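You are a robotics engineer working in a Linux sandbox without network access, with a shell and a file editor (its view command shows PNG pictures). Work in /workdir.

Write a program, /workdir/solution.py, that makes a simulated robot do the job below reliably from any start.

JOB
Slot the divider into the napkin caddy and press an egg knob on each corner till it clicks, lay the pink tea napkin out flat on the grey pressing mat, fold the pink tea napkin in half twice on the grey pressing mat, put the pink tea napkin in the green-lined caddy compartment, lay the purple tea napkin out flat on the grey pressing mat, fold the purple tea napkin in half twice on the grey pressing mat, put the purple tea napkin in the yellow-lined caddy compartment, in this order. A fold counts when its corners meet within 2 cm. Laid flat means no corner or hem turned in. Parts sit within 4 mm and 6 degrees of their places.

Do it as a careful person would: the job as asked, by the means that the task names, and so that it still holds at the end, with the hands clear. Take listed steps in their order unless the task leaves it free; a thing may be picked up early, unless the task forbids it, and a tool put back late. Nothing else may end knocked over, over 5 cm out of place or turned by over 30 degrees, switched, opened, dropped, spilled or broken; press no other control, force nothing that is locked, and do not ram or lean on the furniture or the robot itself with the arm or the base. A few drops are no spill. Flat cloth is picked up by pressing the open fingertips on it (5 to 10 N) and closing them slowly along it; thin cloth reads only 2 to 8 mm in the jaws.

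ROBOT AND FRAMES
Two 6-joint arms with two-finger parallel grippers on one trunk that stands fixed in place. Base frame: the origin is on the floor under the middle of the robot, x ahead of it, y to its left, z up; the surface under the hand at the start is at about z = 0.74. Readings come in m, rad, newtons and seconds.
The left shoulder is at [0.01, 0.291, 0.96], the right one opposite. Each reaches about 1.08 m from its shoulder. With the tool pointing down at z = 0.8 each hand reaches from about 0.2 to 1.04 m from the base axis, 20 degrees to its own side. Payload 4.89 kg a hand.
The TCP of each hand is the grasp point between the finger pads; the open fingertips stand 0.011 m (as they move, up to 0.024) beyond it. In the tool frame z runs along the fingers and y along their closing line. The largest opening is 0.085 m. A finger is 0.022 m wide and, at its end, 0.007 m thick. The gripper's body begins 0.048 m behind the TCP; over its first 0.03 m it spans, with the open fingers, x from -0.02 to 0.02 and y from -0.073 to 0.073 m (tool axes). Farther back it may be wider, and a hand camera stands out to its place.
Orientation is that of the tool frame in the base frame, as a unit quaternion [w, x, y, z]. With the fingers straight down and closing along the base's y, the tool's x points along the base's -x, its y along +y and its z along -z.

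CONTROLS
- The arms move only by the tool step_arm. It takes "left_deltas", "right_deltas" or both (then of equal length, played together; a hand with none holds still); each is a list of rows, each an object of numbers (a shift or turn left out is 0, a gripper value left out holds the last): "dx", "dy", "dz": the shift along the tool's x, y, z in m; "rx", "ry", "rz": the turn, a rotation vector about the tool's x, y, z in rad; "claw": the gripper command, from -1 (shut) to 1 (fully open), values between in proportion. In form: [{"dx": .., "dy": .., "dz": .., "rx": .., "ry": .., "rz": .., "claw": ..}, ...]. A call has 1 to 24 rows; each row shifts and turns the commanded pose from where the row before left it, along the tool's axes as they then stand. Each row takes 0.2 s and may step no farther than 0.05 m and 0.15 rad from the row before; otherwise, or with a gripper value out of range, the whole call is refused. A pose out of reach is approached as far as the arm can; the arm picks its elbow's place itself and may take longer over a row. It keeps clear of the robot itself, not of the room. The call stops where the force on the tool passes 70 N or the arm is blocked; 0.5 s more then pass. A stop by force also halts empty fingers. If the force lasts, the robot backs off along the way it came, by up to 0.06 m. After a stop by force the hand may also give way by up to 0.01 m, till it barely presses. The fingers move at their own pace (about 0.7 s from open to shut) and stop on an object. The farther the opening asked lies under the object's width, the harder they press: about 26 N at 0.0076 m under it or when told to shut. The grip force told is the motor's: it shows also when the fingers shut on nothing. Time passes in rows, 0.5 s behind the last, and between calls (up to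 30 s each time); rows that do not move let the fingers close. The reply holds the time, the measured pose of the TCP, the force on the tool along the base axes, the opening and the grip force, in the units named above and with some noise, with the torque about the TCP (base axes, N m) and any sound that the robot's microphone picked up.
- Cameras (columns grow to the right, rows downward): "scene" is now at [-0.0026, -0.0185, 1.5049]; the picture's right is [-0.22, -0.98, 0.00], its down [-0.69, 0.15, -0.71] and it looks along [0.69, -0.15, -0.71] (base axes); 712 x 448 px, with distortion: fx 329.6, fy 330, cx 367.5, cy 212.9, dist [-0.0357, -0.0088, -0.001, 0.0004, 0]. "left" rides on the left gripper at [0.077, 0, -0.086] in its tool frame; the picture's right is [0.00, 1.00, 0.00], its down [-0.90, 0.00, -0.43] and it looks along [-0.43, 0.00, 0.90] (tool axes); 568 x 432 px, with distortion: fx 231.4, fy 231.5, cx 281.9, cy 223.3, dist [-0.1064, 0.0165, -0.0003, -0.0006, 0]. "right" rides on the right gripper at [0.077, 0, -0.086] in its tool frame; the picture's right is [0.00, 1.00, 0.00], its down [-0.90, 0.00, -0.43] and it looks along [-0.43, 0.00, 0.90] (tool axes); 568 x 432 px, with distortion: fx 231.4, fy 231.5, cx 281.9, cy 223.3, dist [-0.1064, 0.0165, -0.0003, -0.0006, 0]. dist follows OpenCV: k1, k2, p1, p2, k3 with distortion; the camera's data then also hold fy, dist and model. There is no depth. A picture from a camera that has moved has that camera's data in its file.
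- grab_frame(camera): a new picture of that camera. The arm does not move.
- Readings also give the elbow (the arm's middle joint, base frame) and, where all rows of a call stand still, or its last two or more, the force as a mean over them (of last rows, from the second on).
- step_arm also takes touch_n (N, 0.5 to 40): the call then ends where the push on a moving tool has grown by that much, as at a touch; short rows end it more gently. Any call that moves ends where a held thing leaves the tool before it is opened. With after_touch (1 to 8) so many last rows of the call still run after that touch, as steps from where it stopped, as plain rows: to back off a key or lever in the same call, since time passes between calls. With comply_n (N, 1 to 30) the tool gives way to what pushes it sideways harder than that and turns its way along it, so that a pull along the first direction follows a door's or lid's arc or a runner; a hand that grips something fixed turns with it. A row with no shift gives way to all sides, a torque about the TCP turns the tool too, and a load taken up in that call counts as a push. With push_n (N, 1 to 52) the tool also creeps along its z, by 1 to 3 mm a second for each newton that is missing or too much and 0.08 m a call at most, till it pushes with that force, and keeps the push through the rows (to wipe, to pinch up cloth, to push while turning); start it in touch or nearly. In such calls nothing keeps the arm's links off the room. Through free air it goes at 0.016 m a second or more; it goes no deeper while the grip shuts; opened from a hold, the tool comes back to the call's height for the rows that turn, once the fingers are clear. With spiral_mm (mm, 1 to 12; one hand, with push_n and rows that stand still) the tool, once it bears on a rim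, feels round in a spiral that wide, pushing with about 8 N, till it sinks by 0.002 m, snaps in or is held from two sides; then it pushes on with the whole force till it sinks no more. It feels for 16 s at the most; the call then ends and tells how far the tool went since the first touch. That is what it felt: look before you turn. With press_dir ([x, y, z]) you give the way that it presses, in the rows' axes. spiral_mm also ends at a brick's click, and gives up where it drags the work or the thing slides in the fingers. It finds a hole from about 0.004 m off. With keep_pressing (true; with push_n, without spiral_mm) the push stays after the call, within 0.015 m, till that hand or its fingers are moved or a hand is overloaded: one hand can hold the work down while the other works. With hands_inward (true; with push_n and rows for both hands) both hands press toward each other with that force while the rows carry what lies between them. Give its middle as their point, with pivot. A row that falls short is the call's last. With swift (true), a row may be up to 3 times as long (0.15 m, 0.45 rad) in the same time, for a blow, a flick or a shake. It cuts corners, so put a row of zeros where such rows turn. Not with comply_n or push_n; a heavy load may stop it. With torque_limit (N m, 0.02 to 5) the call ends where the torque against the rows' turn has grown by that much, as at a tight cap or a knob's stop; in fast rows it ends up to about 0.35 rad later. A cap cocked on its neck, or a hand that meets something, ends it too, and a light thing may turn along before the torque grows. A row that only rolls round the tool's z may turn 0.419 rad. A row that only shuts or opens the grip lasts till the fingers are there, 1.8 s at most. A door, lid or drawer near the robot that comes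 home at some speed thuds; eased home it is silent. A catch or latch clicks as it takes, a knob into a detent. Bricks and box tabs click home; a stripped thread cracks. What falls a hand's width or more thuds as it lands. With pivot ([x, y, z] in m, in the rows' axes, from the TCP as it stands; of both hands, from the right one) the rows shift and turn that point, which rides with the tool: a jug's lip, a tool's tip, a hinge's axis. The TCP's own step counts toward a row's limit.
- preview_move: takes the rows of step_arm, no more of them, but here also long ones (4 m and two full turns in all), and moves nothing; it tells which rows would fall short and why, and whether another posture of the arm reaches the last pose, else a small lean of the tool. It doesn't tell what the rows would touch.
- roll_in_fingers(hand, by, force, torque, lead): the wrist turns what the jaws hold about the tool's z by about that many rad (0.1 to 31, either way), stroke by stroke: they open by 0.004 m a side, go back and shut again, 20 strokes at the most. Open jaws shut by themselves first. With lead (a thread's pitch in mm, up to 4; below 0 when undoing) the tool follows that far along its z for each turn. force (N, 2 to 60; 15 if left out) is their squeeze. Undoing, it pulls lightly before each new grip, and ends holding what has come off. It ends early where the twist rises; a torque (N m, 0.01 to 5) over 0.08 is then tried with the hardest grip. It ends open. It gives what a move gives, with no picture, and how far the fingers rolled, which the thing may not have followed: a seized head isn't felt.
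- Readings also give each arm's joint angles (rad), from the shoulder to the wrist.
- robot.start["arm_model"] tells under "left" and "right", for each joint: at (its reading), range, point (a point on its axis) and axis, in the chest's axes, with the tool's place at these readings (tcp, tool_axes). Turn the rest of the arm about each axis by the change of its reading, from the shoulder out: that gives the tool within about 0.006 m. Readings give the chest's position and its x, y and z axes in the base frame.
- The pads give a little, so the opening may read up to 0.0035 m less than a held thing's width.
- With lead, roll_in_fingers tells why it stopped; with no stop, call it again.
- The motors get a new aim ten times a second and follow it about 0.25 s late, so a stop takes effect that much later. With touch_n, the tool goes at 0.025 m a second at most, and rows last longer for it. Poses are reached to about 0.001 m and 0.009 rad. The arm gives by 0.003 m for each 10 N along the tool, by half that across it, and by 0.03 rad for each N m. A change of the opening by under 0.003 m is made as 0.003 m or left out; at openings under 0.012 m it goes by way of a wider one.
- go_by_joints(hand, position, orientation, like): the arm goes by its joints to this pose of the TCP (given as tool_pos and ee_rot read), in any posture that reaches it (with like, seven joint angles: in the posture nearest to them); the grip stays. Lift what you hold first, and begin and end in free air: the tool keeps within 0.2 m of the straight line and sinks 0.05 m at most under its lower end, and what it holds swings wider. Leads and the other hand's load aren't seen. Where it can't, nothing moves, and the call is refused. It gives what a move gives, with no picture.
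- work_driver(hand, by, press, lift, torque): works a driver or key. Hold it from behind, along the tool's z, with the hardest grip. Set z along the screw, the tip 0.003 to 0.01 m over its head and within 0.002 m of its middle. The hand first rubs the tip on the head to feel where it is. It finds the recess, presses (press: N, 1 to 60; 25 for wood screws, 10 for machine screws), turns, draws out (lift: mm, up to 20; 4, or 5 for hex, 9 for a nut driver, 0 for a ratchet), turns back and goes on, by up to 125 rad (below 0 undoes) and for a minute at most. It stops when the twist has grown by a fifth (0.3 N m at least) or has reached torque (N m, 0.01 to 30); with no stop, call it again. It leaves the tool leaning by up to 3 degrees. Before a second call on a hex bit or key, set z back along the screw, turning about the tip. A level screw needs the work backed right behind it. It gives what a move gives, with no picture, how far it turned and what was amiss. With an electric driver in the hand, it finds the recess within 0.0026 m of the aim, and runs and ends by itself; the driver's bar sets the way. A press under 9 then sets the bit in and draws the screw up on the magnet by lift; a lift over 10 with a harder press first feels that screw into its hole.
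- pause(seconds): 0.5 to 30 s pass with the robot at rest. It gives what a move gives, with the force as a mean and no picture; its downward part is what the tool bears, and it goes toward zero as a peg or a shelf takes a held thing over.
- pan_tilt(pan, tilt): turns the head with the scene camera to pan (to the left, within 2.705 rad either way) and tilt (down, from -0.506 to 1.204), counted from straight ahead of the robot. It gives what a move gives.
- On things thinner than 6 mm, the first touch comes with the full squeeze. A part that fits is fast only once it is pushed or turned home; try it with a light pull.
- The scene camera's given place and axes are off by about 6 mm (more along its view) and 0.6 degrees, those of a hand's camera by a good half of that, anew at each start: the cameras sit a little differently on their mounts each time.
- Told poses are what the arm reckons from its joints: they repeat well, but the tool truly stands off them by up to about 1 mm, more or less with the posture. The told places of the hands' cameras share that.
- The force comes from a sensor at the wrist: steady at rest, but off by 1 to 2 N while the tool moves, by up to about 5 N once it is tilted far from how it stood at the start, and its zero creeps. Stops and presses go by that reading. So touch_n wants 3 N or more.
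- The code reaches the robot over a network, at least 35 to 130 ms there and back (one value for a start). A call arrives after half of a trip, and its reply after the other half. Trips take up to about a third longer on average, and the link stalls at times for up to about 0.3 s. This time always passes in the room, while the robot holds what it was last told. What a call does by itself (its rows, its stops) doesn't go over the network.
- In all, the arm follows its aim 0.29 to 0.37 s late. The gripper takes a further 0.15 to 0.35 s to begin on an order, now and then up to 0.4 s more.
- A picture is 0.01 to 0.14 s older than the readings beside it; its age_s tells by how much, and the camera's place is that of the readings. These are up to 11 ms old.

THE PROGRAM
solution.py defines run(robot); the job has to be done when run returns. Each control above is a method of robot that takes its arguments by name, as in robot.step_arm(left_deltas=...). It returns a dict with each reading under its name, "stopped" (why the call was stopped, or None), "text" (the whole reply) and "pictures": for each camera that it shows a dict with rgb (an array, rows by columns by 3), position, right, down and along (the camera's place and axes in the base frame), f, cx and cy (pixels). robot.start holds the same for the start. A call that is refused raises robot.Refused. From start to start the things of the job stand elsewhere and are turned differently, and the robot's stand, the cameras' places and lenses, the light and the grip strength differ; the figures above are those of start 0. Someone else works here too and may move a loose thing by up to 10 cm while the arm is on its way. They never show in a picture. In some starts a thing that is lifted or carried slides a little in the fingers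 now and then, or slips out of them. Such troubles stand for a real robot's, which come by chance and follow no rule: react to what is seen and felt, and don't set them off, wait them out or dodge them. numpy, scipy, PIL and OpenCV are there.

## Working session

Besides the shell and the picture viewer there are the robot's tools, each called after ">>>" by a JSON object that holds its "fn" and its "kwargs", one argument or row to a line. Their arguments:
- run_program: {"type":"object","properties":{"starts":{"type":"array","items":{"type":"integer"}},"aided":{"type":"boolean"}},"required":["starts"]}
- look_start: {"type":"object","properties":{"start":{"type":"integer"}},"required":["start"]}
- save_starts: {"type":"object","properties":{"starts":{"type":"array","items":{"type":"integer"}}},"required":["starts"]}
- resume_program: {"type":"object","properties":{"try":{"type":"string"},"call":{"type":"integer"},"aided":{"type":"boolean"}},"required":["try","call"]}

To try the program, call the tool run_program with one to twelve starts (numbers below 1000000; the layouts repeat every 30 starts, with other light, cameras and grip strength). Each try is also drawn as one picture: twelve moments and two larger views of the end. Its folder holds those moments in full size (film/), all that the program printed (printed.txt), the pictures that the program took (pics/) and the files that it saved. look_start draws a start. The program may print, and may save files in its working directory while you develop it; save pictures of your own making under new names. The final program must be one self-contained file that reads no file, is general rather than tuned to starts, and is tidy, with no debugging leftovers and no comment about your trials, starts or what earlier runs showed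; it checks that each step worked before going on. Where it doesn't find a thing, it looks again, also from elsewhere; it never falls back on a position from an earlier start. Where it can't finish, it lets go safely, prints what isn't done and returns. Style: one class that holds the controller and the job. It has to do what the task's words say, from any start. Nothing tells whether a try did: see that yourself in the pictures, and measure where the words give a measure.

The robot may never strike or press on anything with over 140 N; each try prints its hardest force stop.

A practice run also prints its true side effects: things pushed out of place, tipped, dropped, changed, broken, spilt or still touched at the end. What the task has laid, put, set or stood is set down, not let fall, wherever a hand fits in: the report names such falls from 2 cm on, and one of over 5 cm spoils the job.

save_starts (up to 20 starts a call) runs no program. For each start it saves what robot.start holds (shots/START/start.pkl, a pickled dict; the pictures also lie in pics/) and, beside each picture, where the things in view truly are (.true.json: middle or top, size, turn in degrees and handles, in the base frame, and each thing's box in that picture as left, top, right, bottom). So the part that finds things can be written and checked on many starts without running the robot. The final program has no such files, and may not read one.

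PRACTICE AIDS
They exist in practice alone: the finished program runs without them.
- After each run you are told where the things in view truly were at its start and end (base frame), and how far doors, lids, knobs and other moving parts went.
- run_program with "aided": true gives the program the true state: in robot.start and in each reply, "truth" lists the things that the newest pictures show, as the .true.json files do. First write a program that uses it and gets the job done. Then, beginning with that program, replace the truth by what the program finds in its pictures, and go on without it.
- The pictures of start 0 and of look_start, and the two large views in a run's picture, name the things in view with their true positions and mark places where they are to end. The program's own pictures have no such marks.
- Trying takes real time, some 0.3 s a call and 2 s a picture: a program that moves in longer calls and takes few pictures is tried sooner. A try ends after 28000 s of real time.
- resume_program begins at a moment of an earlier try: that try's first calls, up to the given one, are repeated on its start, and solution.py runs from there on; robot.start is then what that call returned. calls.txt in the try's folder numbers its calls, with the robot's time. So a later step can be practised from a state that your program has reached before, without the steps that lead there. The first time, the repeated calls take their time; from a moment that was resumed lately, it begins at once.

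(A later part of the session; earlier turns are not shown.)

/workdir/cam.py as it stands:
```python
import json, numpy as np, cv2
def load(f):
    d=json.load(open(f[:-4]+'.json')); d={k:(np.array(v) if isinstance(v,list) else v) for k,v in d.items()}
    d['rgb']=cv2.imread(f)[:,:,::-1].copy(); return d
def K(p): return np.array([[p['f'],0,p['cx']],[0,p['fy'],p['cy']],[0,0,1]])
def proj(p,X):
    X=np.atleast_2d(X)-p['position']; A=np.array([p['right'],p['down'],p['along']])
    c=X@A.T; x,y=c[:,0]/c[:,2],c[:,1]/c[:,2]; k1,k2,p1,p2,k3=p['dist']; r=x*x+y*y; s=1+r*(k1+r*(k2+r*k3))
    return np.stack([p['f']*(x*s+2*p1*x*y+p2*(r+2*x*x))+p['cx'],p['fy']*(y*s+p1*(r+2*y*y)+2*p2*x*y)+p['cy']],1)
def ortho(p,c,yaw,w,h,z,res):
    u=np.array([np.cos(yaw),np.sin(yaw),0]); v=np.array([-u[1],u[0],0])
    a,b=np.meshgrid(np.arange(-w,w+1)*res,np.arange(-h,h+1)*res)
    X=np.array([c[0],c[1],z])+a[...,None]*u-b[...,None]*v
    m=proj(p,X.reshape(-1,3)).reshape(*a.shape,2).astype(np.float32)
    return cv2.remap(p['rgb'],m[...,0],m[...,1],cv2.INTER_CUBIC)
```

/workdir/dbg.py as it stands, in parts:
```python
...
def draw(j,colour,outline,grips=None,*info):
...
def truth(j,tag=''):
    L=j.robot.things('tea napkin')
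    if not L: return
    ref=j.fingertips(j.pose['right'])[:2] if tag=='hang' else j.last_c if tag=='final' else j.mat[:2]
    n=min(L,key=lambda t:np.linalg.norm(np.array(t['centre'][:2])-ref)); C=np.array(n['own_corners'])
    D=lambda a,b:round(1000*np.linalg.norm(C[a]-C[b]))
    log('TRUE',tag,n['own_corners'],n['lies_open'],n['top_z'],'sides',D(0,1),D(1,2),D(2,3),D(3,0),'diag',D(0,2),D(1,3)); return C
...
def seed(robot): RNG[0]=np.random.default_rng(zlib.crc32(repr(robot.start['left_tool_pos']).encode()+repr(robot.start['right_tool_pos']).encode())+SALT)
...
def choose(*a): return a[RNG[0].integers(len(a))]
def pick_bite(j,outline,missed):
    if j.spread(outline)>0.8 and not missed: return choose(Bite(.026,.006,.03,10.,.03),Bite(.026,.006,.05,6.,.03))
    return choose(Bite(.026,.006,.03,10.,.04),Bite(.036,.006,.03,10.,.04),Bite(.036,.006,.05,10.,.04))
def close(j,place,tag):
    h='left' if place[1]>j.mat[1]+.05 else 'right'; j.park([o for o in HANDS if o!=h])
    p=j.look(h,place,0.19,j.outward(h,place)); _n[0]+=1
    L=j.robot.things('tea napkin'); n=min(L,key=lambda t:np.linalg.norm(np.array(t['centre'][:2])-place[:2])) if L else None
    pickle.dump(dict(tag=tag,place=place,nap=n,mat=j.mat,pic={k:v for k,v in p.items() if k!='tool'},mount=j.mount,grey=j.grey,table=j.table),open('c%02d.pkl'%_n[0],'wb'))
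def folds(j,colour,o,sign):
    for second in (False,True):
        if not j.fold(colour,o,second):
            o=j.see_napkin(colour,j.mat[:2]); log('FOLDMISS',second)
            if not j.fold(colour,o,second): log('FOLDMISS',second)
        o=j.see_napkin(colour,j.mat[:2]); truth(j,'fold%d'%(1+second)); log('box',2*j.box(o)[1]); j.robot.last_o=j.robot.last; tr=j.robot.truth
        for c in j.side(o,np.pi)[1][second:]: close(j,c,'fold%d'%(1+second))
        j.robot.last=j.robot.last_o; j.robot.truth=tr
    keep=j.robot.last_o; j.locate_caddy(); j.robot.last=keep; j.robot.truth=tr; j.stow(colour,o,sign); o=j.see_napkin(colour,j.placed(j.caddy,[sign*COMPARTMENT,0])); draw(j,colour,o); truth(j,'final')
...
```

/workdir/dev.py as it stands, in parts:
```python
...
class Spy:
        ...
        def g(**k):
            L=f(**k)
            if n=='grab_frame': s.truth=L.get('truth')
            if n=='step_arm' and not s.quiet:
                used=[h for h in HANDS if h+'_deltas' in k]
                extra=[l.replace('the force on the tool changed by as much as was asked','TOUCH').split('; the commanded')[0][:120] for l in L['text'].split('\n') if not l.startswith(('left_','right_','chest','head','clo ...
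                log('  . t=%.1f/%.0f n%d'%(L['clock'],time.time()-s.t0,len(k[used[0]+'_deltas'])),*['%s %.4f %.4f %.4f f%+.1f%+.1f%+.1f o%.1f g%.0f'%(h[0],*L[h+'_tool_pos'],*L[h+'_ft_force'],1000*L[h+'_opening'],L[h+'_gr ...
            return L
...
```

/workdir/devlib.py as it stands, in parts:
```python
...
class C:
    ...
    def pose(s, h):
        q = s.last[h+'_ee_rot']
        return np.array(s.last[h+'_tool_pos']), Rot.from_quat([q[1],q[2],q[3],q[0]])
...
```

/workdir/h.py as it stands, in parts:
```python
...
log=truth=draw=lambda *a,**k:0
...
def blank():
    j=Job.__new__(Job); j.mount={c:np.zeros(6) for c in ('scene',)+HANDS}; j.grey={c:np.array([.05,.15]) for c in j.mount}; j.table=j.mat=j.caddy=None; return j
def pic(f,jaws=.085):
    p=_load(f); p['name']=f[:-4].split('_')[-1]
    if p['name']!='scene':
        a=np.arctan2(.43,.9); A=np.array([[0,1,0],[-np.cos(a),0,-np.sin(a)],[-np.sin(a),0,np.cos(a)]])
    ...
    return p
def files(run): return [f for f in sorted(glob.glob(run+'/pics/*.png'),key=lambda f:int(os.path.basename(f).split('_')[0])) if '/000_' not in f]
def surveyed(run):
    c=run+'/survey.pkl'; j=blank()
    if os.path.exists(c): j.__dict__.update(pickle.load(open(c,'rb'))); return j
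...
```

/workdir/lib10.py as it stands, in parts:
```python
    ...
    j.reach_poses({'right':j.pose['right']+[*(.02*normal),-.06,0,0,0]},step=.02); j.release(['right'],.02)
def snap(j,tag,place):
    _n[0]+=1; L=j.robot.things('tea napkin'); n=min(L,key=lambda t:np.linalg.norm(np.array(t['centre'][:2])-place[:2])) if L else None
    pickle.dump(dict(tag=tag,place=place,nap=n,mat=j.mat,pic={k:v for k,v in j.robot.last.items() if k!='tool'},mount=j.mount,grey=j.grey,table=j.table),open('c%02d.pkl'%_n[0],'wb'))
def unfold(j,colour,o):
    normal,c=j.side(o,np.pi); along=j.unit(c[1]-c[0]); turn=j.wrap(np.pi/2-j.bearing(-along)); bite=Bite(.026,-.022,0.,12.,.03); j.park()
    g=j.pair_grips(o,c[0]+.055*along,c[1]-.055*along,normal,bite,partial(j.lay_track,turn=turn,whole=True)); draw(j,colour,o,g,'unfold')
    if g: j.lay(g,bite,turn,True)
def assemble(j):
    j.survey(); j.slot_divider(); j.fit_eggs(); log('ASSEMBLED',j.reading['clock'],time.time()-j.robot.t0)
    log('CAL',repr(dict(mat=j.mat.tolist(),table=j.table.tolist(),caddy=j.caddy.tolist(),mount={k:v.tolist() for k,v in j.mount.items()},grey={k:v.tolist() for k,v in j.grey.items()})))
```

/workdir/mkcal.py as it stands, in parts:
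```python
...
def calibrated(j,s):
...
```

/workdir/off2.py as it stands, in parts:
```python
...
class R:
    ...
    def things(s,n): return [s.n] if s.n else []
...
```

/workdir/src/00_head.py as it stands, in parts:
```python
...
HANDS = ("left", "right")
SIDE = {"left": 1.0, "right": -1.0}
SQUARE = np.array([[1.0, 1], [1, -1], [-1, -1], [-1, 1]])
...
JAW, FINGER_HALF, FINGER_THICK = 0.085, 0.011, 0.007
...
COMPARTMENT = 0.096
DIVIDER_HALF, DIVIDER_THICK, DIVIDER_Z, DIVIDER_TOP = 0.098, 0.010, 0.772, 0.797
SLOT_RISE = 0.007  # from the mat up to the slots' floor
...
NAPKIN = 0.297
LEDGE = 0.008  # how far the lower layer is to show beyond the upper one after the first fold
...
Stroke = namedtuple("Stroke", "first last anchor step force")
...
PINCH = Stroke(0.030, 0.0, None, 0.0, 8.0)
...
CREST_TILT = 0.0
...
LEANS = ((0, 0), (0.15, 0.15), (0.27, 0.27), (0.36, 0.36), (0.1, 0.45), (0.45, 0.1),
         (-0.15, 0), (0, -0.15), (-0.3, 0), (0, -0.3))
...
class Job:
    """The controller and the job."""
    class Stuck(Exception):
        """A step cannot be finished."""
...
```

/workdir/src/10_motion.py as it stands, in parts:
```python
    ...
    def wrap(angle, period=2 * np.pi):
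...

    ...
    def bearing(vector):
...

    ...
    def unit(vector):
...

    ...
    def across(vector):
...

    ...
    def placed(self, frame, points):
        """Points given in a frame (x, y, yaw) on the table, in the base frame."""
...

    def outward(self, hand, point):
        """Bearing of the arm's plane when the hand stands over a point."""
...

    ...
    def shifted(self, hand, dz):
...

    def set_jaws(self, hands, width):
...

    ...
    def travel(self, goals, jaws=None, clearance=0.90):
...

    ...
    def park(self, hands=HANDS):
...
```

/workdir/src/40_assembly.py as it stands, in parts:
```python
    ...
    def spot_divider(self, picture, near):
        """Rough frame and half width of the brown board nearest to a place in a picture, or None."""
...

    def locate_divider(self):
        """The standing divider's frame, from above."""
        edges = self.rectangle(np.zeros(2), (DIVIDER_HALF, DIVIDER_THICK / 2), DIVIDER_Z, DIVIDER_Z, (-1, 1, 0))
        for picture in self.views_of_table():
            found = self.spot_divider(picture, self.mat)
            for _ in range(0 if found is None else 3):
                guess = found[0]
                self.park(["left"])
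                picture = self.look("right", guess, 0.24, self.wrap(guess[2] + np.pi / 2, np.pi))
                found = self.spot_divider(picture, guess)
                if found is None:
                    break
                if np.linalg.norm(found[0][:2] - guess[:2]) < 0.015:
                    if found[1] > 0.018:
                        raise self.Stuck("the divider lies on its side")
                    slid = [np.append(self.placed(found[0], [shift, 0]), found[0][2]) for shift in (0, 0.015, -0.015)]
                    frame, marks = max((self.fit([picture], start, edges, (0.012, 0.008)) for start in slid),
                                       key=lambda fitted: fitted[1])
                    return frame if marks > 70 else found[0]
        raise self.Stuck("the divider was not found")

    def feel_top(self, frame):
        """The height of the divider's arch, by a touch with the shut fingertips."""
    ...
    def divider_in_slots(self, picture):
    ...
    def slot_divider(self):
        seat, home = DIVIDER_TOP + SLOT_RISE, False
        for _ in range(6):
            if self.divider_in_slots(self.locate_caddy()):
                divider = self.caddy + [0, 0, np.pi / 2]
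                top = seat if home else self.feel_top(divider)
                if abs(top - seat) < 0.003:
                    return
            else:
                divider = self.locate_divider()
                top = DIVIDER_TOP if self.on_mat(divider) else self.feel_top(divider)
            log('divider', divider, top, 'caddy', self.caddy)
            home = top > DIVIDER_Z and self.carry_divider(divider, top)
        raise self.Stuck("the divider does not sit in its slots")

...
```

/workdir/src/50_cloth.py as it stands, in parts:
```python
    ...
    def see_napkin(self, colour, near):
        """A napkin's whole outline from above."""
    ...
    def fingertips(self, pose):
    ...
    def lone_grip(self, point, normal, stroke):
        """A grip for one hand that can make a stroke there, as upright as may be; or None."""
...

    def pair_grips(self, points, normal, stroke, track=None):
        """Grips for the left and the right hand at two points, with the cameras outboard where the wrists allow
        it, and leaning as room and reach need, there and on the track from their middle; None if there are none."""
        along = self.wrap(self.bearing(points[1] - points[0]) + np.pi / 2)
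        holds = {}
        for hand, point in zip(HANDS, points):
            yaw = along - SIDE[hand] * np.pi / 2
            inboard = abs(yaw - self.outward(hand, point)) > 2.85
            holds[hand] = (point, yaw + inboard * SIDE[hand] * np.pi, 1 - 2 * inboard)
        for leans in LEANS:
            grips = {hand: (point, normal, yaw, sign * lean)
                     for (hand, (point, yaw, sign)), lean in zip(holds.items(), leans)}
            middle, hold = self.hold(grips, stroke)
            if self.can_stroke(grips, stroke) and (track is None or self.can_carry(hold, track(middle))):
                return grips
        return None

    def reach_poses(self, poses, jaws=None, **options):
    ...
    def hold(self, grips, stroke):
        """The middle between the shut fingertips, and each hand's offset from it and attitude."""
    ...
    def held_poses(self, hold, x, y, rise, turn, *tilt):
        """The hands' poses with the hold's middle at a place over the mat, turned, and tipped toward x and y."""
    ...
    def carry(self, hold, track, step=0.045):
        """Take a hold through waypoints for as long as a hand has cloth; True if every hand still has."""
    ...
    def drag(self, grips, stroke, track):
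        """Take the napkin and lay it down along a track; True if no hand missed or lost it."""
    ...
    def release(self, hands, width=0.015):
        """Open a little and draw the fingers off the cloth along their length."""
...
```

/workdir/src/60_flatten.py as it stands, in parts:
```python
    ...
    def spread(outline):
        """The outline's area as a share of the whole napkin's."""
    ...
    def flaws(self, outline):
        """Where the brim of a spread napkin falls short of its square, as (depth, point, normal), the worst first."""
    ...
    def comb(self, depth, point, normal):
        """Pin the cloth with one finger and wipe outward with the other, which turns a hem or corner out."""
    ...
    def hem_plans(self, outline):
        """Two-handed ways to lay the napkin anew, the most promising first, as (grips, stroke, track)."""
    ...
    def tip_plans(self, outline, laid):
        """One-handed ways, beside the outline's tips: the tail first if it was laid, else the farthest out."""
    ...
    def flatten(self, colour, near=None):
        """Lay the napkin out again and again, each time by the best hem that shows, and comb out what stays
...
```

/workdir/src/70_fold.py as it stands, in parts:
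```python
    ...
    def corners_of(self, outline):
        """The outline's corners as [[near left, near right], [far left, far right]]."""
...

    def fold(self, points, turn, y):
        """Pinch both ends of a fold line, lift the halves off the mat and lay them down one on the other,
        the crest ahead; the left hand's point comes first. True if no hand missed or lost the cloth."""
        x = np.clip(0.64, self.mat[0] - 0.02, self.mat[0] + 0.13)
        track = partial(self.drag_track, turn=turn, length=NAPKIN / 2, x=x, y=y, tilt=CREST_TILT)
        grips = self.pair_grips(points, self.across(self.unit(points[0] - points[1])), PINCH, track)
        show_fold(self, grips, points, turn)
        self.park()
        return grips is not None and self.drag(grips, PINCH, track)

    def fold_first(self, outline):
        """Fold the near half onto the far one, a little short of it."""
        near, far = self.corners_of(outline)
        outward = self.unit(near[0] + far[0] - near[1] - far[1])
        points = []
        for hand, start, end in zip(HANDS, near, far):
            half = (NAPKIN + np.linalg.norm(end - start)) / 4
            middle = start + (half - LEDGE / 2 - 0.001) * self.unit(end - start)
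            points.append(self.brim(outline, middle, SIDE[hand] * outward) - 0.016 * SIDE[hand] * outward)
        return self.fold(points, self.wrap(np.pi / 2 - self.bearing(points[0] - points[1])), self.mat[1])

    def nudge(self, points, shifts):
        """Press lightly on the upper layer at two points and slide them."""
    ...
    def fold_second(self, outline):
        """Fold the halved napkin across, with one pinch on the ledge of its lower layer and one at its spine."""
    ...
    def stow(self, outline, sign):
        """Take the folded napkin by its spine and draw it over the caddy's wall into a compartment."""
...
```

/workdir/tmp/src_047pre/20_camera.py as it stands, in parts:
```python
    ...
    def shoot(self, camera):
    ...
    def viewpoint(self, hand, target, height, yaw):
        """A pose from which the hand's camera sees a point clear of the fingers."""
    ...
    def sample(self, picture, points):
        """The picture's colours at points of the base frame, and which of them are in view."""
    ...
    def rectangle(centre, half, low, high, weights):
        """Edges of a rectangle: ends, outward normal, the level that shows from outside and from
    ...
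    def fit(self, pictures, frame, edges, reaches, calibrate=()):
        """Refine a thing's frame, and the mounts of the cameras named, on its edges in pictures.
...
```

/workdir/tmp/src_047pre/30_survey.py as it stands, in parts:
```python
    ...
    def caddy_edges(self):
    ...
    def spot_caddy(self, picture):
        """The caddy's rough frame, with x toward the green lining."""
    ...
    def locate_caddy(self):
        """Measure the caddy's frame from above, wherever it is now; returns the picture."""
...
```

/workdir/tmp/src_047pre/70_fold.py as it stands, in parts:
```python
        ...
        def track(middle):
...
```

View /workdir/tmp/m.png

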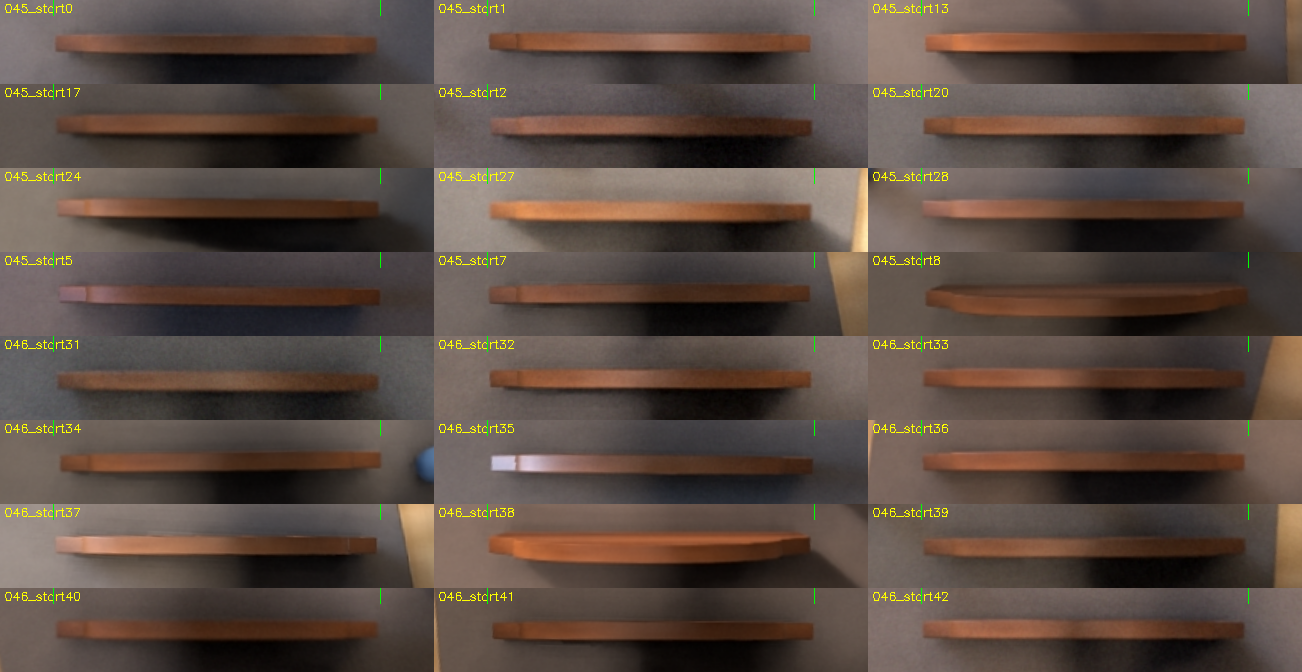

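```bash
cd /workdir && python3 - <<'E'
def sub(f,a,b,n=1):
    s=open(f).read(); assert a in s,(f,a); open(f,'w').write(s.replace(a,b,n))
f='src/40_assembly.py'
sub(f,'''    def locate_divider(self):''','''    def centred(self, picture, frame, z):
        """The divider's frame, slid along its length to where a picture shows both its ends."""
        along, aside = np.meshgrid(np.arange(-280, 281) * 0.0005, (-0.002, 0.0, 0.002))
        rgb, _ = self.sample(picture, self.placed(frame, np.stack([along, aside, np.full_like(along, z)], axis=-1)))
        tone = cv2.GaussianBlur(np.log(rgb.mean(axis=0) + 4), (1, 0), 0, sigmaY=2.0)
        jumps = np.linalg.norm(np.gradient(tone, axis=0), axis=1)
        ends = [(jumps[first] * jumps[first + span], first + span // 2)
                for span in range(378, 396, 2) for first in range(len(jumps) - span)]
        return np.append(self.placed(frame, [along[0, max(ends)[1]], 0.0]), frame[2])

    def locate_divider(self):''')
sub(f,'''                    slid = [np.append(self.placed(found[0], [shift, 0]), found[0][2]) for shift in (0, 0.015, -0.015)]
                    frame, marks = max((self.fit([picture], start, edges, (0.012, 0.008)) for start in slid),
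                                       key=lambda fitted: fitted[1])
                    return frame if marks > 70 else found[0]
''','''                    frame, marks = self.fit([picture], self.centred(picture, found[0], DIVIDER_Z), edges, (0.012, 0.008))
                    return self.centred(picture, frame if marks > 40 else found[0], DIVIDER_Z)
''')
sub(f,'''DIVIDER_Z, DIVIDER_Z, (-1, 1, 0))
''','''DIVIDER_Z, DIVIDER_Z, (-1, 1, 0))[1::2]
''')
sub(f,'''            if self.divider_in_slots(self.locate_caddy()):
                divider = self.caddy + [0, 0, np.pi / 2]
                top = seat if home else self.feel_top(divider)
                if abs(top - seat) < 0.003:
                    return
''','''            picture = self.locate_caddy()
            if self.divider_in_slots(picture):
                divider = self.centred(picture, self.caddy + [0, 0, np.pi / 2], DIVIDER_Z + SLOT_RISE)
                top = seat if home else self.feel_top(divider)
                log('in slots', divider - self.caddy, top - seat)
                if abs(top - seat) < 0.003 and np.linalg.norm(divider[:2] - self.caddy[:2]) < 0.003:
                    return
''')
E
cat > t18.py <<'E'
from h import *
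for run in sorted(glob.glob('runs/04[56]_*')):
    j=surveyed(run); s=int(run.split('start')[1]); tr=things(s)('caddy divider')[0]; c=np.array(tr['centre'][:2]); yaw=np.radians(tr['yaw'])
    F=files(run); best=None
    for i,f in enumerate(F[7:12]):
        if 'right' not in f: continue
        p=pic(f)
        if abs(p['position'][2]-.985)<.01: best=p; k=i+7
    if best is None: continue
    edges = j.rectangle(np.zeros(2), (DIVIDER_HALF, DIVIDER_THICK / 2), DIVIDER_Z, DIVIDER_Z, (-1, 1, 0))[1::2]
    found=j.spot_divider(best,c); fr,m=j.fit([best],j.centred(best,found[0],DIVIDER_Z),edges,(.012,.008)); fr=j.centred(best,fr,DIVIDER_Z)
    p=pic(F[k+1]); rough=j.spot_caddy(p); out=''
    if rough is not None:
        j.caddy,mm=j.fit([p],rough,j.caddy_edges(),(.025,.01,.005)); out=(j.divider_in_slots(p),mm,1000*j.placed(j.caddy*[0,0,-1],(j.centred(p,j.caddy+[0,0,np.pi/2],DIVIDER_Z+SLOT_RISE)-j.caddy)[:2]).round(4))
    print(run,m,1000*j.placed(np.array([0,0,-yaw]),fr[:2]-c).round(4),np.degrees(j.wrap(fr[2]-yaw,np.pi)).round(1),'half',found[1].round(4),out)
E
python3 t18.py
```

```text
runs/045_start0 60 [-0.5  1.2] 0.3 half 0.006 (np.True_, 283, array([0., 0.]))
runs/045_start1 60 [-0.7  0. ] 0.3 half 0.0062 (np.True_, 222, array([0., 0.]))
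runs/045_start13 60 [0.5 0.1] -0.1 half 0.006 (np.True_, 225, array([-0. , -0.5]))
runs/045_start17 60 [-0. -1.] 0.1 half 0.0064 (np.True_, 200, array([-0. , -0.5]))
runs/045_start2 59 [ 0.2 -0.1] 0.2 half 0.006 (np.True_, 223, array([ 0., -0.]))
runs/045_start20 60 [-0.7 -0.4] 0.0 half 0.0059 (np.True_, 245, array([-0. ,  0.5]))
runs/045_start24 60 [ 0.3 -1.1] 0.3 half 0.0059 (np.True_, 277, array([0., 1.]))
runs/045_start27 60 [-0.6  0.5] 0.2 half 0.0069 (np.True_, 266, array([0., 0.]))
runs/045_start28 60 [-1.4 -0.7] 0.1 half 0.0057 (np.True_, 244, array([ -0., -34.]))
runs/045_start5 60 [1.7 0.8] 0.6 half 0.0054 (np.True_, 217, array([-0. ,  0.5]))
runs/045_start7 60 [-1.1 -0.3] -0.3 half 0.0057 (np.True_, 285, array([0., 0.]))
runs/045_start8 24 [0.9 6.1] -1.2 half 0.0092 (np.True_, 228, array([-0. ,  0.5]))
runs/046_start31 60 [0.5 1.9] 0.3 half 0.0061 (np.True_, 231, array([-0. , -0.5]))
runs/046_start32 60 [-0.4  0.4] 0.1 half 0.0062 (np.True_, 216, array([-0. ,  0.5]))
runs/046_start33 60 [-0.9  0.2] 0.2 half 0.0058 (np.True_, 183, array([ 0., -0.]))
runs/046_start34 60 [ 2.1 -0.5] -0.6 half 0.0058 (np.True_, 217, array([-0. , -0.5]))
runs/046_start35 57 [0.6 1.6] 0.3 half 0.0053 (np.True_, 296, array([  0., -18.]))
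runs/046_start36 60 [-1.  -0.4] 0.0 half 0.006 (np.False_, 266, array([  0. , -38.5]))
runs/046_start37 60 [-0.7 -0.6] 0.1 half 0.0059 (np.True_, 321, array([0., 2.]))
runs/046_start38 30 [-1.1 -3. ] -0.4 half 0.0103 (np.True_, 187, array([ 0. , -1.5]))
runs/046_start39 60 [-0.5  0.5] -0.0 half 0.006 (np.True_, 185, array([-0. , -0.5]))
runs/046_start40 60 [-0.5 -0.3] 0.1 half 0.0061 (np.True_, 187, array([ 0., -0.]))
runs/046_start41 60 [1.1 0.3] 0.1 half 0.0062 (np.True_, 257, array([0. , 0.5]))
runs/046_start42 60 [-1.  -0.5] 0.1 half 0.0058 (np.True_, 222, array([ 0. , -0.5]))
```

```bash
cd /workdir && python3 - <<'E'
def sub(f,a,b,n=1):
    s=open(f).read(); assert a in s,(f,a); open(f,'w').write(s.replace(a,b,n))
f='src/40_assembly.py'
sub(f,'''        ends = [(jumps[first] * jumps[first + span], first + span // 2)
''','''        likely = 1 / (1 + (along[0] / 0.008) ** 2)
        ends = [(jumps[first] * jumps[first + span] * likely[first + span // 2], first + span // 2)
''')
E
python3 t18.py | awk '{print $1,$3,$4,$5,$6,$(NF-2),$(NF-1),$NF}' | tr '\n' ';'
cat >> dbg.py <<'E'
def stroke_options(stroke): return {'push_n':stroke.force} if PUSHMODE[0] else {}
PUSHMODE=[False]
def lifted(j,hold,track,stroke): pass
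def let_down(j,hold,stroke): j.release(list(hold))
def show_flaws(j,colour,o,flaws,combed): draw(j,colour,o,{i:(f[1],-f[2]*f[0]/.02,0,0) for i,f in enumerate(flaws)},'flaws',[round(1000*f[0]) for f in flaws],'combed',combed,COMB)
def show_fold(j,grips,points,turn): log('GRIPS',grips,points,turn)
E
python3 - <<'E'
s=open('/workdir/dbg.py').read()
a=s.index('def pick_bite'); b=s.index('def close('); s=s[:a]+s[b:]
a=s.index('def folds('); b=s.index('def stroke_options'); s=s[:a]+s[b:]
l=open('/workdir/lib10.py').read()
s+=l[l.index('def snap('):l.index('def unfold(')]+l[l.index('def assemble('):]
open('/workdir/dbg.py','w').write(s)
E
cat > e25.py <<'E'
V={}
def lifted(j,hold,track,stroke):
    if stroke is PINCH:
        j.carry(hold,track[:1])
        for h in hold: j.shoot(h); snap(j,'lift'+h,j.fingertips(j.pose[h])[:2])
        truth(j,'lift')
def let_down(j,hold,stroke):
    if stroke is PINCH and V['sweep']:
        j.reach_poses({h:j.shifted(h,-.003) for h in hold}); j.set_jaws(hold,.0125)
        j.reach_poses({h:j.pose[h]+[.028,0,0,0,0,0] for h in hold},step=.007); j.reach_poses({h:j.shifted(h,.04) for h in hold},step=.02)
    else: j.release(list(hold))
def peek(j,places,tag,height=.16):
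    goals={h:j.viewpoint(h,p,height,j.outward(h,p)) for h,p in places.items()}
    j.park([h for h in HANDS if h not in goals]); j.travel(goals,JAW,.86)
    for h,p in places.items(): j.shoot(h); snap(j,tag,p)
def offsets(j,tag,top,bottom):
    C=truth(j,tag); d=C[top]-C[bottom]; log('OFFS',tag,(1000*d).round().tolist(),V); return C
def rest(j,colour,o,sign):
    global CREST_TILT,NUDGE_FORCE
    C=truth(j,'flat'); top=np.argsort(C[:,0])[:2]; bottom=np.argsort(C[:,0])[2:]; top=top[np.argsort(-C[top,1])]; bottom=bottom[np.argsort(-C[bottom,1])]
    log('QUAD',j.corners_of(o).round(4).tolist(),top,bottom)
    V['tilt'],V['sweep']=choose((0.,0),(0.,1),(.45,0)); CREST_TILT=V['tilt']
    ok=j.fold_first(o); o=j.see_napkin(colour,j.mat[:2]); draw(j,colour,o,None,'fold1',ok)
    if not ok: return False
    C=offsets(j,'fold1',top,bottom)
    for k in range(3):
        peek(j,dict(zip(HANDS,C[bottom,:2])),'fold1_%d'%k); C=truth(j,'peek')
        ahead=j.across(j.unit(C[bottom[1],:2]-C[bottom[0],:2])); left=j.across(ahead)
        d=C[bottom,:2]+LEDGE*ahead-C[top,:2]; side=np.mean(d@left); d=np.outer(d@ahead,ahead)+side*left
        if k==2 or np.abs(d).max()>.05 or abs(side)<.003 and np.abs(d@ahead).max()<.004: break
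        NUDGE_FORCE=V['nudge']=choose(2.,4.); log('NUDGE',(1000*d).round().tolist())
        j.nudge([C[t,:2]+.025*ahead-.025*SIDE[h]*left for h,t in zip(HANDS,top)],d); j.shoot('right'); C=offsets(j,'nudged',top,bottom)
    o=j.see_napkin(colour,j.mat[:2]); draw(j,colour,o,None,'half'); offsets(j,'half',top,bottom)
    V['tilt'],V['sweep']=choose((0.,0),(0.,1),(.45,0)); CREST_TILT=V['tilt']
    ok=j.fold_second(o); o=j.see_napkin(colour,j.mat[:2]); draw(j,colour,o,None,'fold2',ok)
    def spread4(tag):
        C=truth(j,tag); log('FOUR',tag,round(1000*max(np.linalg.norm(a-b) for a in C for b in C)),(1000*(C[[bottom[0],top[0],top[1],bottom[1]]]-C.mean(axis=0))).round().tolist(),V); return C
    C=spread4('fold2')
    if not ok or j.spread(o)>.36: return False
    peek(j,{'right':C.mean(axis=0)[:2]},'fold2')
    j.caddy_keep=j.caddy.copy()
    if sign>0: j.locate_caddy()
    ok=j.stow(o,sign); o=j.see_napkin(colour,j.placed(j.caddy,[sign*COMPARTMENT,0])); draw(j,colour,o,None,'stow',ok); spread4('final')
    return True
def run(robot):
    global COMB
    r=Spy(robot); j=Job(r); seed(robot); PUSHMODE[0]=choose(False,False,True); log('PUSHMODE',PUSHMODE)
    try:
        assemble(j)
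        for colour,sign in (('pink',1),('purple',-1)):
            near=None
            for _ in range(3):
                if time.time()-r.t0>2100: raise j.Stuck('time')
                COMB=choose((0.,7.),(-.0005,7.),(-.0011,7.))
                if rest(j,colour,j.flatten(colour,near),sign): break
                near=j.mat[:2]
            else: break
    except j.Stuck as e: log('STUCK',e)
    j.park(); log('END',j.reading['clock'],time.time()-r.t0)
_sn=Job.see_napkin
def _see(j,c,n):
    if time.time()-j.robot.t0>2700: raise j.Stuck('time')
    return _sn(j,c,n)
Job.see_napkin=_see
E
cat > e21.py <<'E'
def run(robot):
    r=Spy(robot); j=calibrated(Job(r),7); j.shoot('scene'); seed(robot)
    sq=np.vstack([np.linspace(a,b,300) for a,b in zip([[.5,-.2],[.8,-.2],[.8,.1],[.5,.1]],[[.8,-.2],[.8,.1],[.5,.1],[.5,-.2]])])
    h=sq*[.5,1]+[.25,0]; q=sq*[.5,.5]+[.25,0]
    L=[h,h,q,q]; j.locate_caddy=lambda:0; j.see_napkin=lambda c,n: L.pop(0)
    r.things=lambda n:[dict(centre=[.6,0,0],own_corners=[[.5,.1,.75],[.5,-.2,.75],[.52,-.19,.75],[.52,.11,.75]],lies_open=1,top_z=1)]
    print(j.corners_of(sq),j.flaws(sq),j.flaws(sq*[.95,1])); print([j.comb(*f) for f in j.flaws(sq*[.95,1])])
    print(j.drag(*next(j.hem_plans(sq))),j.drag(*next(j.tip_plans(sq,True))),rest(j,'pink',sq,1))
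E
./build.sh e25.py e21.py && python3 fake.py 7 && grep -v "^  \." /tmp/log.txt | cut -c1-330 | tail -32
```

```text
runs/045_start0 [-0.5 1.2] 0.3 half 283, array([0., 0.]));runs/045_start1 [-0.7 0. ] 0.3 222, array([0., 0.]));runs/045_start13 [0.5 0.1] -0.1 half array([-0. , -0.5]));runs/045_start17 [-0. -1.] 0.1 half array([-0. , -0.5]));runs/045_start2 [ 0.2 -0.1] 0.2 array([ 0., -0.]));runs/045_start20 [-0.7 -0.4] 0.0 half array([-0. , 0.5]));runs/045_start24 [ 0.3 -1.1] 0.3 277, array([0., 1.]));runs/045_start27 [-0.6 0.5] 0.2 half 266, array([0., 0.]));runs/045_start28 [-1.4 -0.7] 0.1 half array([ -0., -34.]));runs/045_start5 [1.7 0.8] 0.6 half array([-0. , 0.5]));runs/045_start7 [-1.1 -0.3] -0.3 half 285, array([0., 0.]));runs/045_start8 [0.9 6.1] -1.2 half array([-0. , 0.5]));runs/046_start31 [0.5 1.9] 0.3 half array([-0. , -0.5]));runs/046_start32 [-0.4 0.4] 0.1 half array([-0. , 0.5]));runs/046_start33 [-0.9 0.2] 0.2 half array([ 0., -0.]));runs/046_start34 [ 2.1 -0.5] -0.6 array([-0. , -0.5]));runs/046_start35 [0.6 1.6] 0.3 half array([ 0., -18.]));runs/046_start36 [-1. -0.4] 0.0 half array([-0. , -4.5]));runs/046_start37 [-0.7 -0.6] 0.1 half array([-0. , 1.5]));runs/046_start38 [-1.1 -3. ] -0.4 0. , -1.5]));runs/046_start39 [-0.5 0.5] -0.0 half array([-0. , -0.5]));runs/046_start40 [-0.5 -0.3] 0.1 half array([ 0., -0.]));runs/046_start41 [1.1 0.3] 0.1 half array([0. , 0.5]));runs/046_start42 [-1. -0.5] 0.1 half 0. , -0.5]));[[[ 0.5  0.1]
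  [ 0.5 -0.2]]

 [[ 0.8  0.1]
  [ 0.8 -0.2]]] [] [(np.float64(0.011999999999999955), array([ 0.76 , -0.186]), array([ 1., -0.])), (np.float64(0.011999999999999955), array([ 0.76  , -0.1387]), array([ 1., -0.])), (np.float64(0.011999999999999955), array([ 0.76  , -0.0914]), array([ 1., -0.])), (np.float64(0.011999999999999955), array([ 0.76  , -0.0441]), array([ 1., -0.])), (np.float64(0.011999999999999955), array([0.76  , 0.0032]), array([ 1., -0.])), (np.float64(0.011999999999999955), array([0.76  , 0.0505]), array([ 1., -0.]))]
[True, True, True, True, True, True]
True True True
TRUE lift [[0.5, 0.1, 0.75], [0.5, -0.2, 0.75], [0.52, -0.19, 0.75], [0.52, 0.11, 0.75]] 1 1 sides 300 22 300 22 diag 291 311
DRAW 3 pink spread 0.51 (1, 1, [[0.5, 0.1, 0.75], [0.5, -0.2, 0.75], [0.52, -0.19, 0.75], [0.52, 0.11, 0.75]]) {} ('fold1', True)
TRUE fold1 [[0.5, 0.1, 0.75], [0.5, -0.2, 0.75], [0.52, -0.19, 0.75], [0.52, 0.11, 0.75]] 1 1 sides 300 22 300 22 diag 291 311
OFFS fold1 [[-20.0, -10.0, 0.0], [-20.0, -10.0, 0.0]] {'tilt': 0.0, 'sweep': 0}
TRUE peek [[0.5, 0.1, 0.75], [0.5, -0.2, 0.75], [0.52, -0.19, 0.75], [0.52, 0.11, 0.75]] 1 1 sides 300 22 300 22 diag 291 311
NUDGE [[28.0, 10.0], [28.0, 10.0]]
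TRUE nudged [[0.5, 0.1, 0.75], [0.5, -0.2, 0.75], [0.52, -0.19, 0.75], [0.52, 0.11, 0.75]] 1 1 sides 300 22 300 22 diag 291 311
OFFS nudged [[-20.0, -10.0, 0.0], [-20.0, -10.0, 0.0]] {'tilt': 0.0, 'sweep': 0, 'nudge': 2.0}
TRUE peek [[0.5, 0.1, 0.75], [0.5, -0.2, 0.75], [0.52, -0.19, 0.75], [0.52, 0.11, 0.75]] 1 1 sides 300 22 300 22 diag 291 311
NUDGE [[28.0, 10.0], [28.0, 10.0]]
TRUE nudged [[0.5, 0.1, 0.75], [0.5, -0.2, 0.75], [0.52, -0.19, 0.75], [0.52, 0.11, 0.75]] 1 1 sides 300 22 300 22 diag 291 311
OFFS nudged [[-20.0, -10.0, 0.0], [-20.0, -10.0, 0.0]] {'tilt': 0.0, 'sweep': 0, 'nudge': 4.0}
TRUE peek [[0.5, 0.1, 0.75], [0.5, -0.2, 0.75], [0.52, -0.19, 0.75], [0.52, 0.11, 0.75]] 1 1 sides 300 22 300 22 diag 291 311
DRAW 10 pink spread 0.51 (1, 1, [[0.5, 0.1, 0.75], [0.5, -0.2, 0.75], [0.52, -0.19, 0.75], [0.52, 0.11, 0.75]]) {} ('half',)
TRUE half [[0.5, 0.1, 0.75], [0.5, -0.2, 0.75], [0.52, -0.19, 0.75], [0.52, 0.11, 0.75]] 1 1 sides 300 22 300 22 diag 291 311
OFFS half [[-20.0, -10.0, 0.0], [-20.0, -10.0, 0.0]] {'tilt': 0.0, 'sweep': 0, 'nudge': 4.0}
GRIPS {'left': (array([ 0.512, -0.05 ]), array([-0., -1.]), np.float64(0.0), np.float64(0.15)), 'right': (array([ 0.6355, -0.05  ]), array([-0., -1.]), np.float64(3.141592653589793), np.float64(0.15))} [array([ 0.512, -0.05 ]), array([ 0.6355, -0.05  ])] -1.5707963267948966
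PRESS (0.03, 0.0, None, 0.0, 8.0) {'left': ([0.0, 0.0, 0.0], [0.0, 0.0, 0.0]), 'right': ([0.0, 0.0, 0.0], [0.0, 0.0, 0.0])}
STROKED {'left': ([0.0, 0.0, 0.0], [0.0, 0.0, 0.0], 0.002), 'right': ([0.0, 0.0, 0.0], [0.0, 0.0, 0.0], 0.002)}
BITE True (0.03, 0.0, None, 0.0, 8.0) {'left': 0.002, 'right': 0.002}
TRUE lift [[0.5, 0.1, 0.75], [0.5, -0.2, 0.75], [0.52, -0.19, 0.75], [0.52, 0.11, 0.75]] 1 1 sides 300 22 300 22 diag 291 311
DRAW 13 pink spread 0.26 (1, 1, [[0.5, 0.1, 0.75], [0.5, -0.2, 0.75], [0.52, -0.19, 0.75], [0.52, 0.11, 0.75]]) {} ('fold2', True)
TRUE fold2 [[0.5, 0.1, 0.75], [0.5, -0.2, 0.75], [0.52, -0.19, 0.75], [0.52, 0.11, 0.75]] 1 1 sides 300 22 300 22 diag 291 311
FOUR fold2 311 [[10.0, 155.0, 0.0], [-10.0, 145.0, 0.0], [-10.0, -155.0, 0.0], [10.0, -145.0, 0.0]] {'tilt': 0.0, 'sweep': 1, 'nudge': 4.0}
GRIPS {'right': (array([ 0.65 , -0.025]), array([1., 0.], dtype=float32), 1.5707963267948966, 0.0)} None -1.3425115512077077
PRESS (0.036, 0.0, -0.031, 0.003, 10.0) {'right': ([0.0, 0.0, 0.0], [0.0, 0.0, 0.0])}
STROKED {'right': ([0.0, 0.0, 0.0], [0.0, 0.0, 0.0], 0.002)}
BITE True (0.036, 0.0, -0.031, 0.003, 10.0) {'right': 0.002}
TRUE hang [[0.5, 0.1, 0.75], [0.5, -0.2, 0.75], [0.52, -0.19, 0.75], [0.52, 0.11, 0.75]] 1 1 sides 300 22 300 22 diag 291 311
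DRAW 15 pink spread 0.26 (1, 1, [[0.5, 0.1, 0.75], [0.5, -0.2, 0.75], [0.52, -0.19, 0.75], [0.52, 0.11, 0.75]]) {} ('stow', True)
TRUE final [[0.5, 0.1, 0.75], [0.5, -0.2, 0.75], [0.52, -0.19, 0.75], [0.52, 0.11, 0.75]] 1 1 sides 300 22 300 22 diag 291 311
FOUR final 311 [[10.0, 155.0, 0.0], [-10.0, 145.0, 0.0], [-10.0, -155.0, 0.0], [10.0, -145.0, 0.0]] {'tilt': 0.0, 'sweep': 1, 'nudge': 4.0}
```

```bash
cd /workdir && python3 - <<'E'
def sub(f,a,b,n=1):
    s=open(f).read(); assert a in s,(f,a); open(f,'w').write(s.replace(a,b,n))
sub('src/50_cloth.py','def pair_grips(self, points, normal, stroke, track=None):','def pair_grips(self, points, normal, stroke, track=None, choices=LEANS):')
sub('src/50_cloth.py','for leans in LEANS:','for leans in choices:')
sub('src/70_fold.py','def fold(self, points, turn, y):','def fold(self, points, choices):')
sub('src/70_fold.py','''        track = partial(self.drag_track, turn=turn, length=NAPKIN / 2, x=x, y=y, tilt=CREST_TILT)
        grips = self.pair_grips(points, self.across(self.unit(points[0] - points[1])), PINCH, track)
''','''        turn = self.wrap(np.pi / 2 - self.bearing(points[0] - points[1]))
        track = partial(self.drag_track, turn=turn, length=NAPKIN / 2, x=x, y=self.mat[1], tilt=CREST_TILT)
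        grips = self.pair_grips(points, self.across(self.unit(points[0] - points[1])), PINCH, track, choices)
''')
sub('src/70_fold.py','self.fold(points, self.wrap(np.pi / 2 - self.bearing(points[0] - points[1])), self.mat[1])','self.fold(points, LEANS)')
sub('src/70_fold.py','self.fold(points, self.wrap(np.pi / 2 - self.bearing(points[0] - points[1])), self.mat[1])','self.fold(points, [leans for leans in LEANS if min(leans) > 0.2])')
E
cat > t19.py <<'E'
from h import *
import itertools
j=blank()
sq=np.vstack([np.linspace(a,b,300) for a,b in zip([[-1,-1],[1,-1],[1,1],[-1,1]],[[1,-1],[1,1],[-1,1],[-1,-1]])])*.1485
for s in (0,13,28,8,17,18,14,27,26,24):
    m=things(s)('grey pressing mat')[0]['top']; j.mat=np.array([*m[:2],0.]); j.table=np.array([[m[0]+.445,m[1]+.55],[m[0]+.445,m[1]-.595],[m[0]-.22,m[1]-.595],[m[0]-.22,m[1]+.55]])
    out=[]; j.park=lambda *a:0; j.drag=lambda g,s,t:out.append(([round(x[3],2) for x in g.values()],np.round([p[3:] for p in j.held_poses(j.hold(g,s)[1],*t(j.hold(g,s)[0])[-1]).values()],2).tolist())) or True
    import h; h.show_fold=lambda *a:0
    x=np.clip(0.64, m[0] - 0.02, m[0] + 0.13)
    ok=j.fold_first(sq+[m[0]-.015,m[1]]),j.fold_second(sq*[.5,1]+[x-.074,m[1]])
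    F=[j.lone_grip(np.array([m[0]-.015,m[1]])+.14*c,j.unit(n),Stroke(.0125,.06,-.04,0,7)) for c in SQUARE for n in (c,c*[1,0],c*[0,1])]
    print(s,m[:2],ok,out,''.join('-' if f is None else str(int(10*list(f.values())[0][3])) for f in F))
E
python3 t19.py; F=$(ls runs/045_start28/pics/*right.png | sed -n 3,8p); python3 mont.py tmp/m.png 3 0.8 $F
```

```text
0 [0.703, -0.308] (True, True) [([np.int64(0), np.int64(0)], [[-1.57, 0.0, 0.0], [1.57, 0.0, 0.0]]), ([np.float64(0.27), np.float64(-0.27)], [[-1.57, 0.27, 0.0], [-1.57, -0.27, 0.0]])] 000000000000
13 [0.753, -0.158] (True, True) [([np.int64(0), np.int64(0)], [[-1.57, 0.0, 0.0], [1.57, 0.0, 0.0]]), ([np.float64(0.27), np.float64(-0.27)], [[-1.57, 0.27, 0.0], [-1.57, -0.27, 0.0]])] 000000000000
28 [0.753, -0.108] (True, True) [([np.int64(0), np.int64(0)], [[-1.57, 0.0, 0.0], [1.57, 0.0, 0.0]]), ([np.float64(0.27), np.float64(-0.27)], [[-1.57, 0.27, 0.0], [-1.57, -0.27, 0.0]])] 001000000000
8 [0.753, -0.008] (True, True) [([np.int64(0), np.int64(0)], [[-1.57, 0.0, 0.0], [1.57, 0.0, 0.0]]), ([np.float64(0.27), np.float64(0.27)], [[-1.57, 0.27, 0.0], [1.57, 0.27, 0.0]])] 000000000000
17 [0.553, -0.008] (True, True) [([np.int64(0), np.int64(0)], [[-1.57, 0.0, 0.0], [1.57, 0.0, 0.0]]), ([np.float64(0.27), np.float64(0.27)], [[-1.57, 0.27, 0.0], [1.57, 0.27, 0.0]])] 000000000000
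18 [0.553, -0.158] (True, True) [([np.int64(0), np.int64(0)], [[-1.57, 0.0, 0.0], [1.57, 0.0, 0.0]]), ([np.float64(0.27), np.float64(-0.27)], [[-1.57, 0.27, 0.0], [-1.57, -0.27, 0.0]])] 000000000000
14 [0.703, 0.042] (True, True) [([np.int64(0), np.int64(0)], [[-1.57, 0.0, 0.0], [1.57, 0.0, 0.0]]), ([np.float64(0.27), np.float64(0.27)], [[-1.57, 0.27, 0.0], [1.57, 0.27, 0.0]])] 000000000000
27 [0.653, 0.042] (True, True) [([np.int64(0), np.int64(0)], [[-1.57, 0.0, 0.0], [1.57, 0.0, 0.0]]), ([np.float64(0.27), np.float64(0.27)], [[-1.57, 0.27, 0.0], [1.57, 0.27, 0.0]])] 000000000000
26 [0.553, -0.008] (True, True) [([np.int64(0), np.int64(0)], [[-1.57, 0.0, 0.0], [1.57, 0.0, 0.0]]), ([np.float64(0.27), np.float64(0.27)], [[-1.57, 0.27, 0.0], [1.57, 0.27, 0.0]])] 000000000000
24 [0.653, -0.158] (True, True) [([np.int64(0), np.int64(0)], [[-1.57, 0.0, 0.0], [1.57, 0.0, 0.0]]), ([np.float64(0.27), np.float64(-0.27)], [[-1.57, 0.27, 0.0], [-1.57, -0.27, 0.0]])] 000000000000
```

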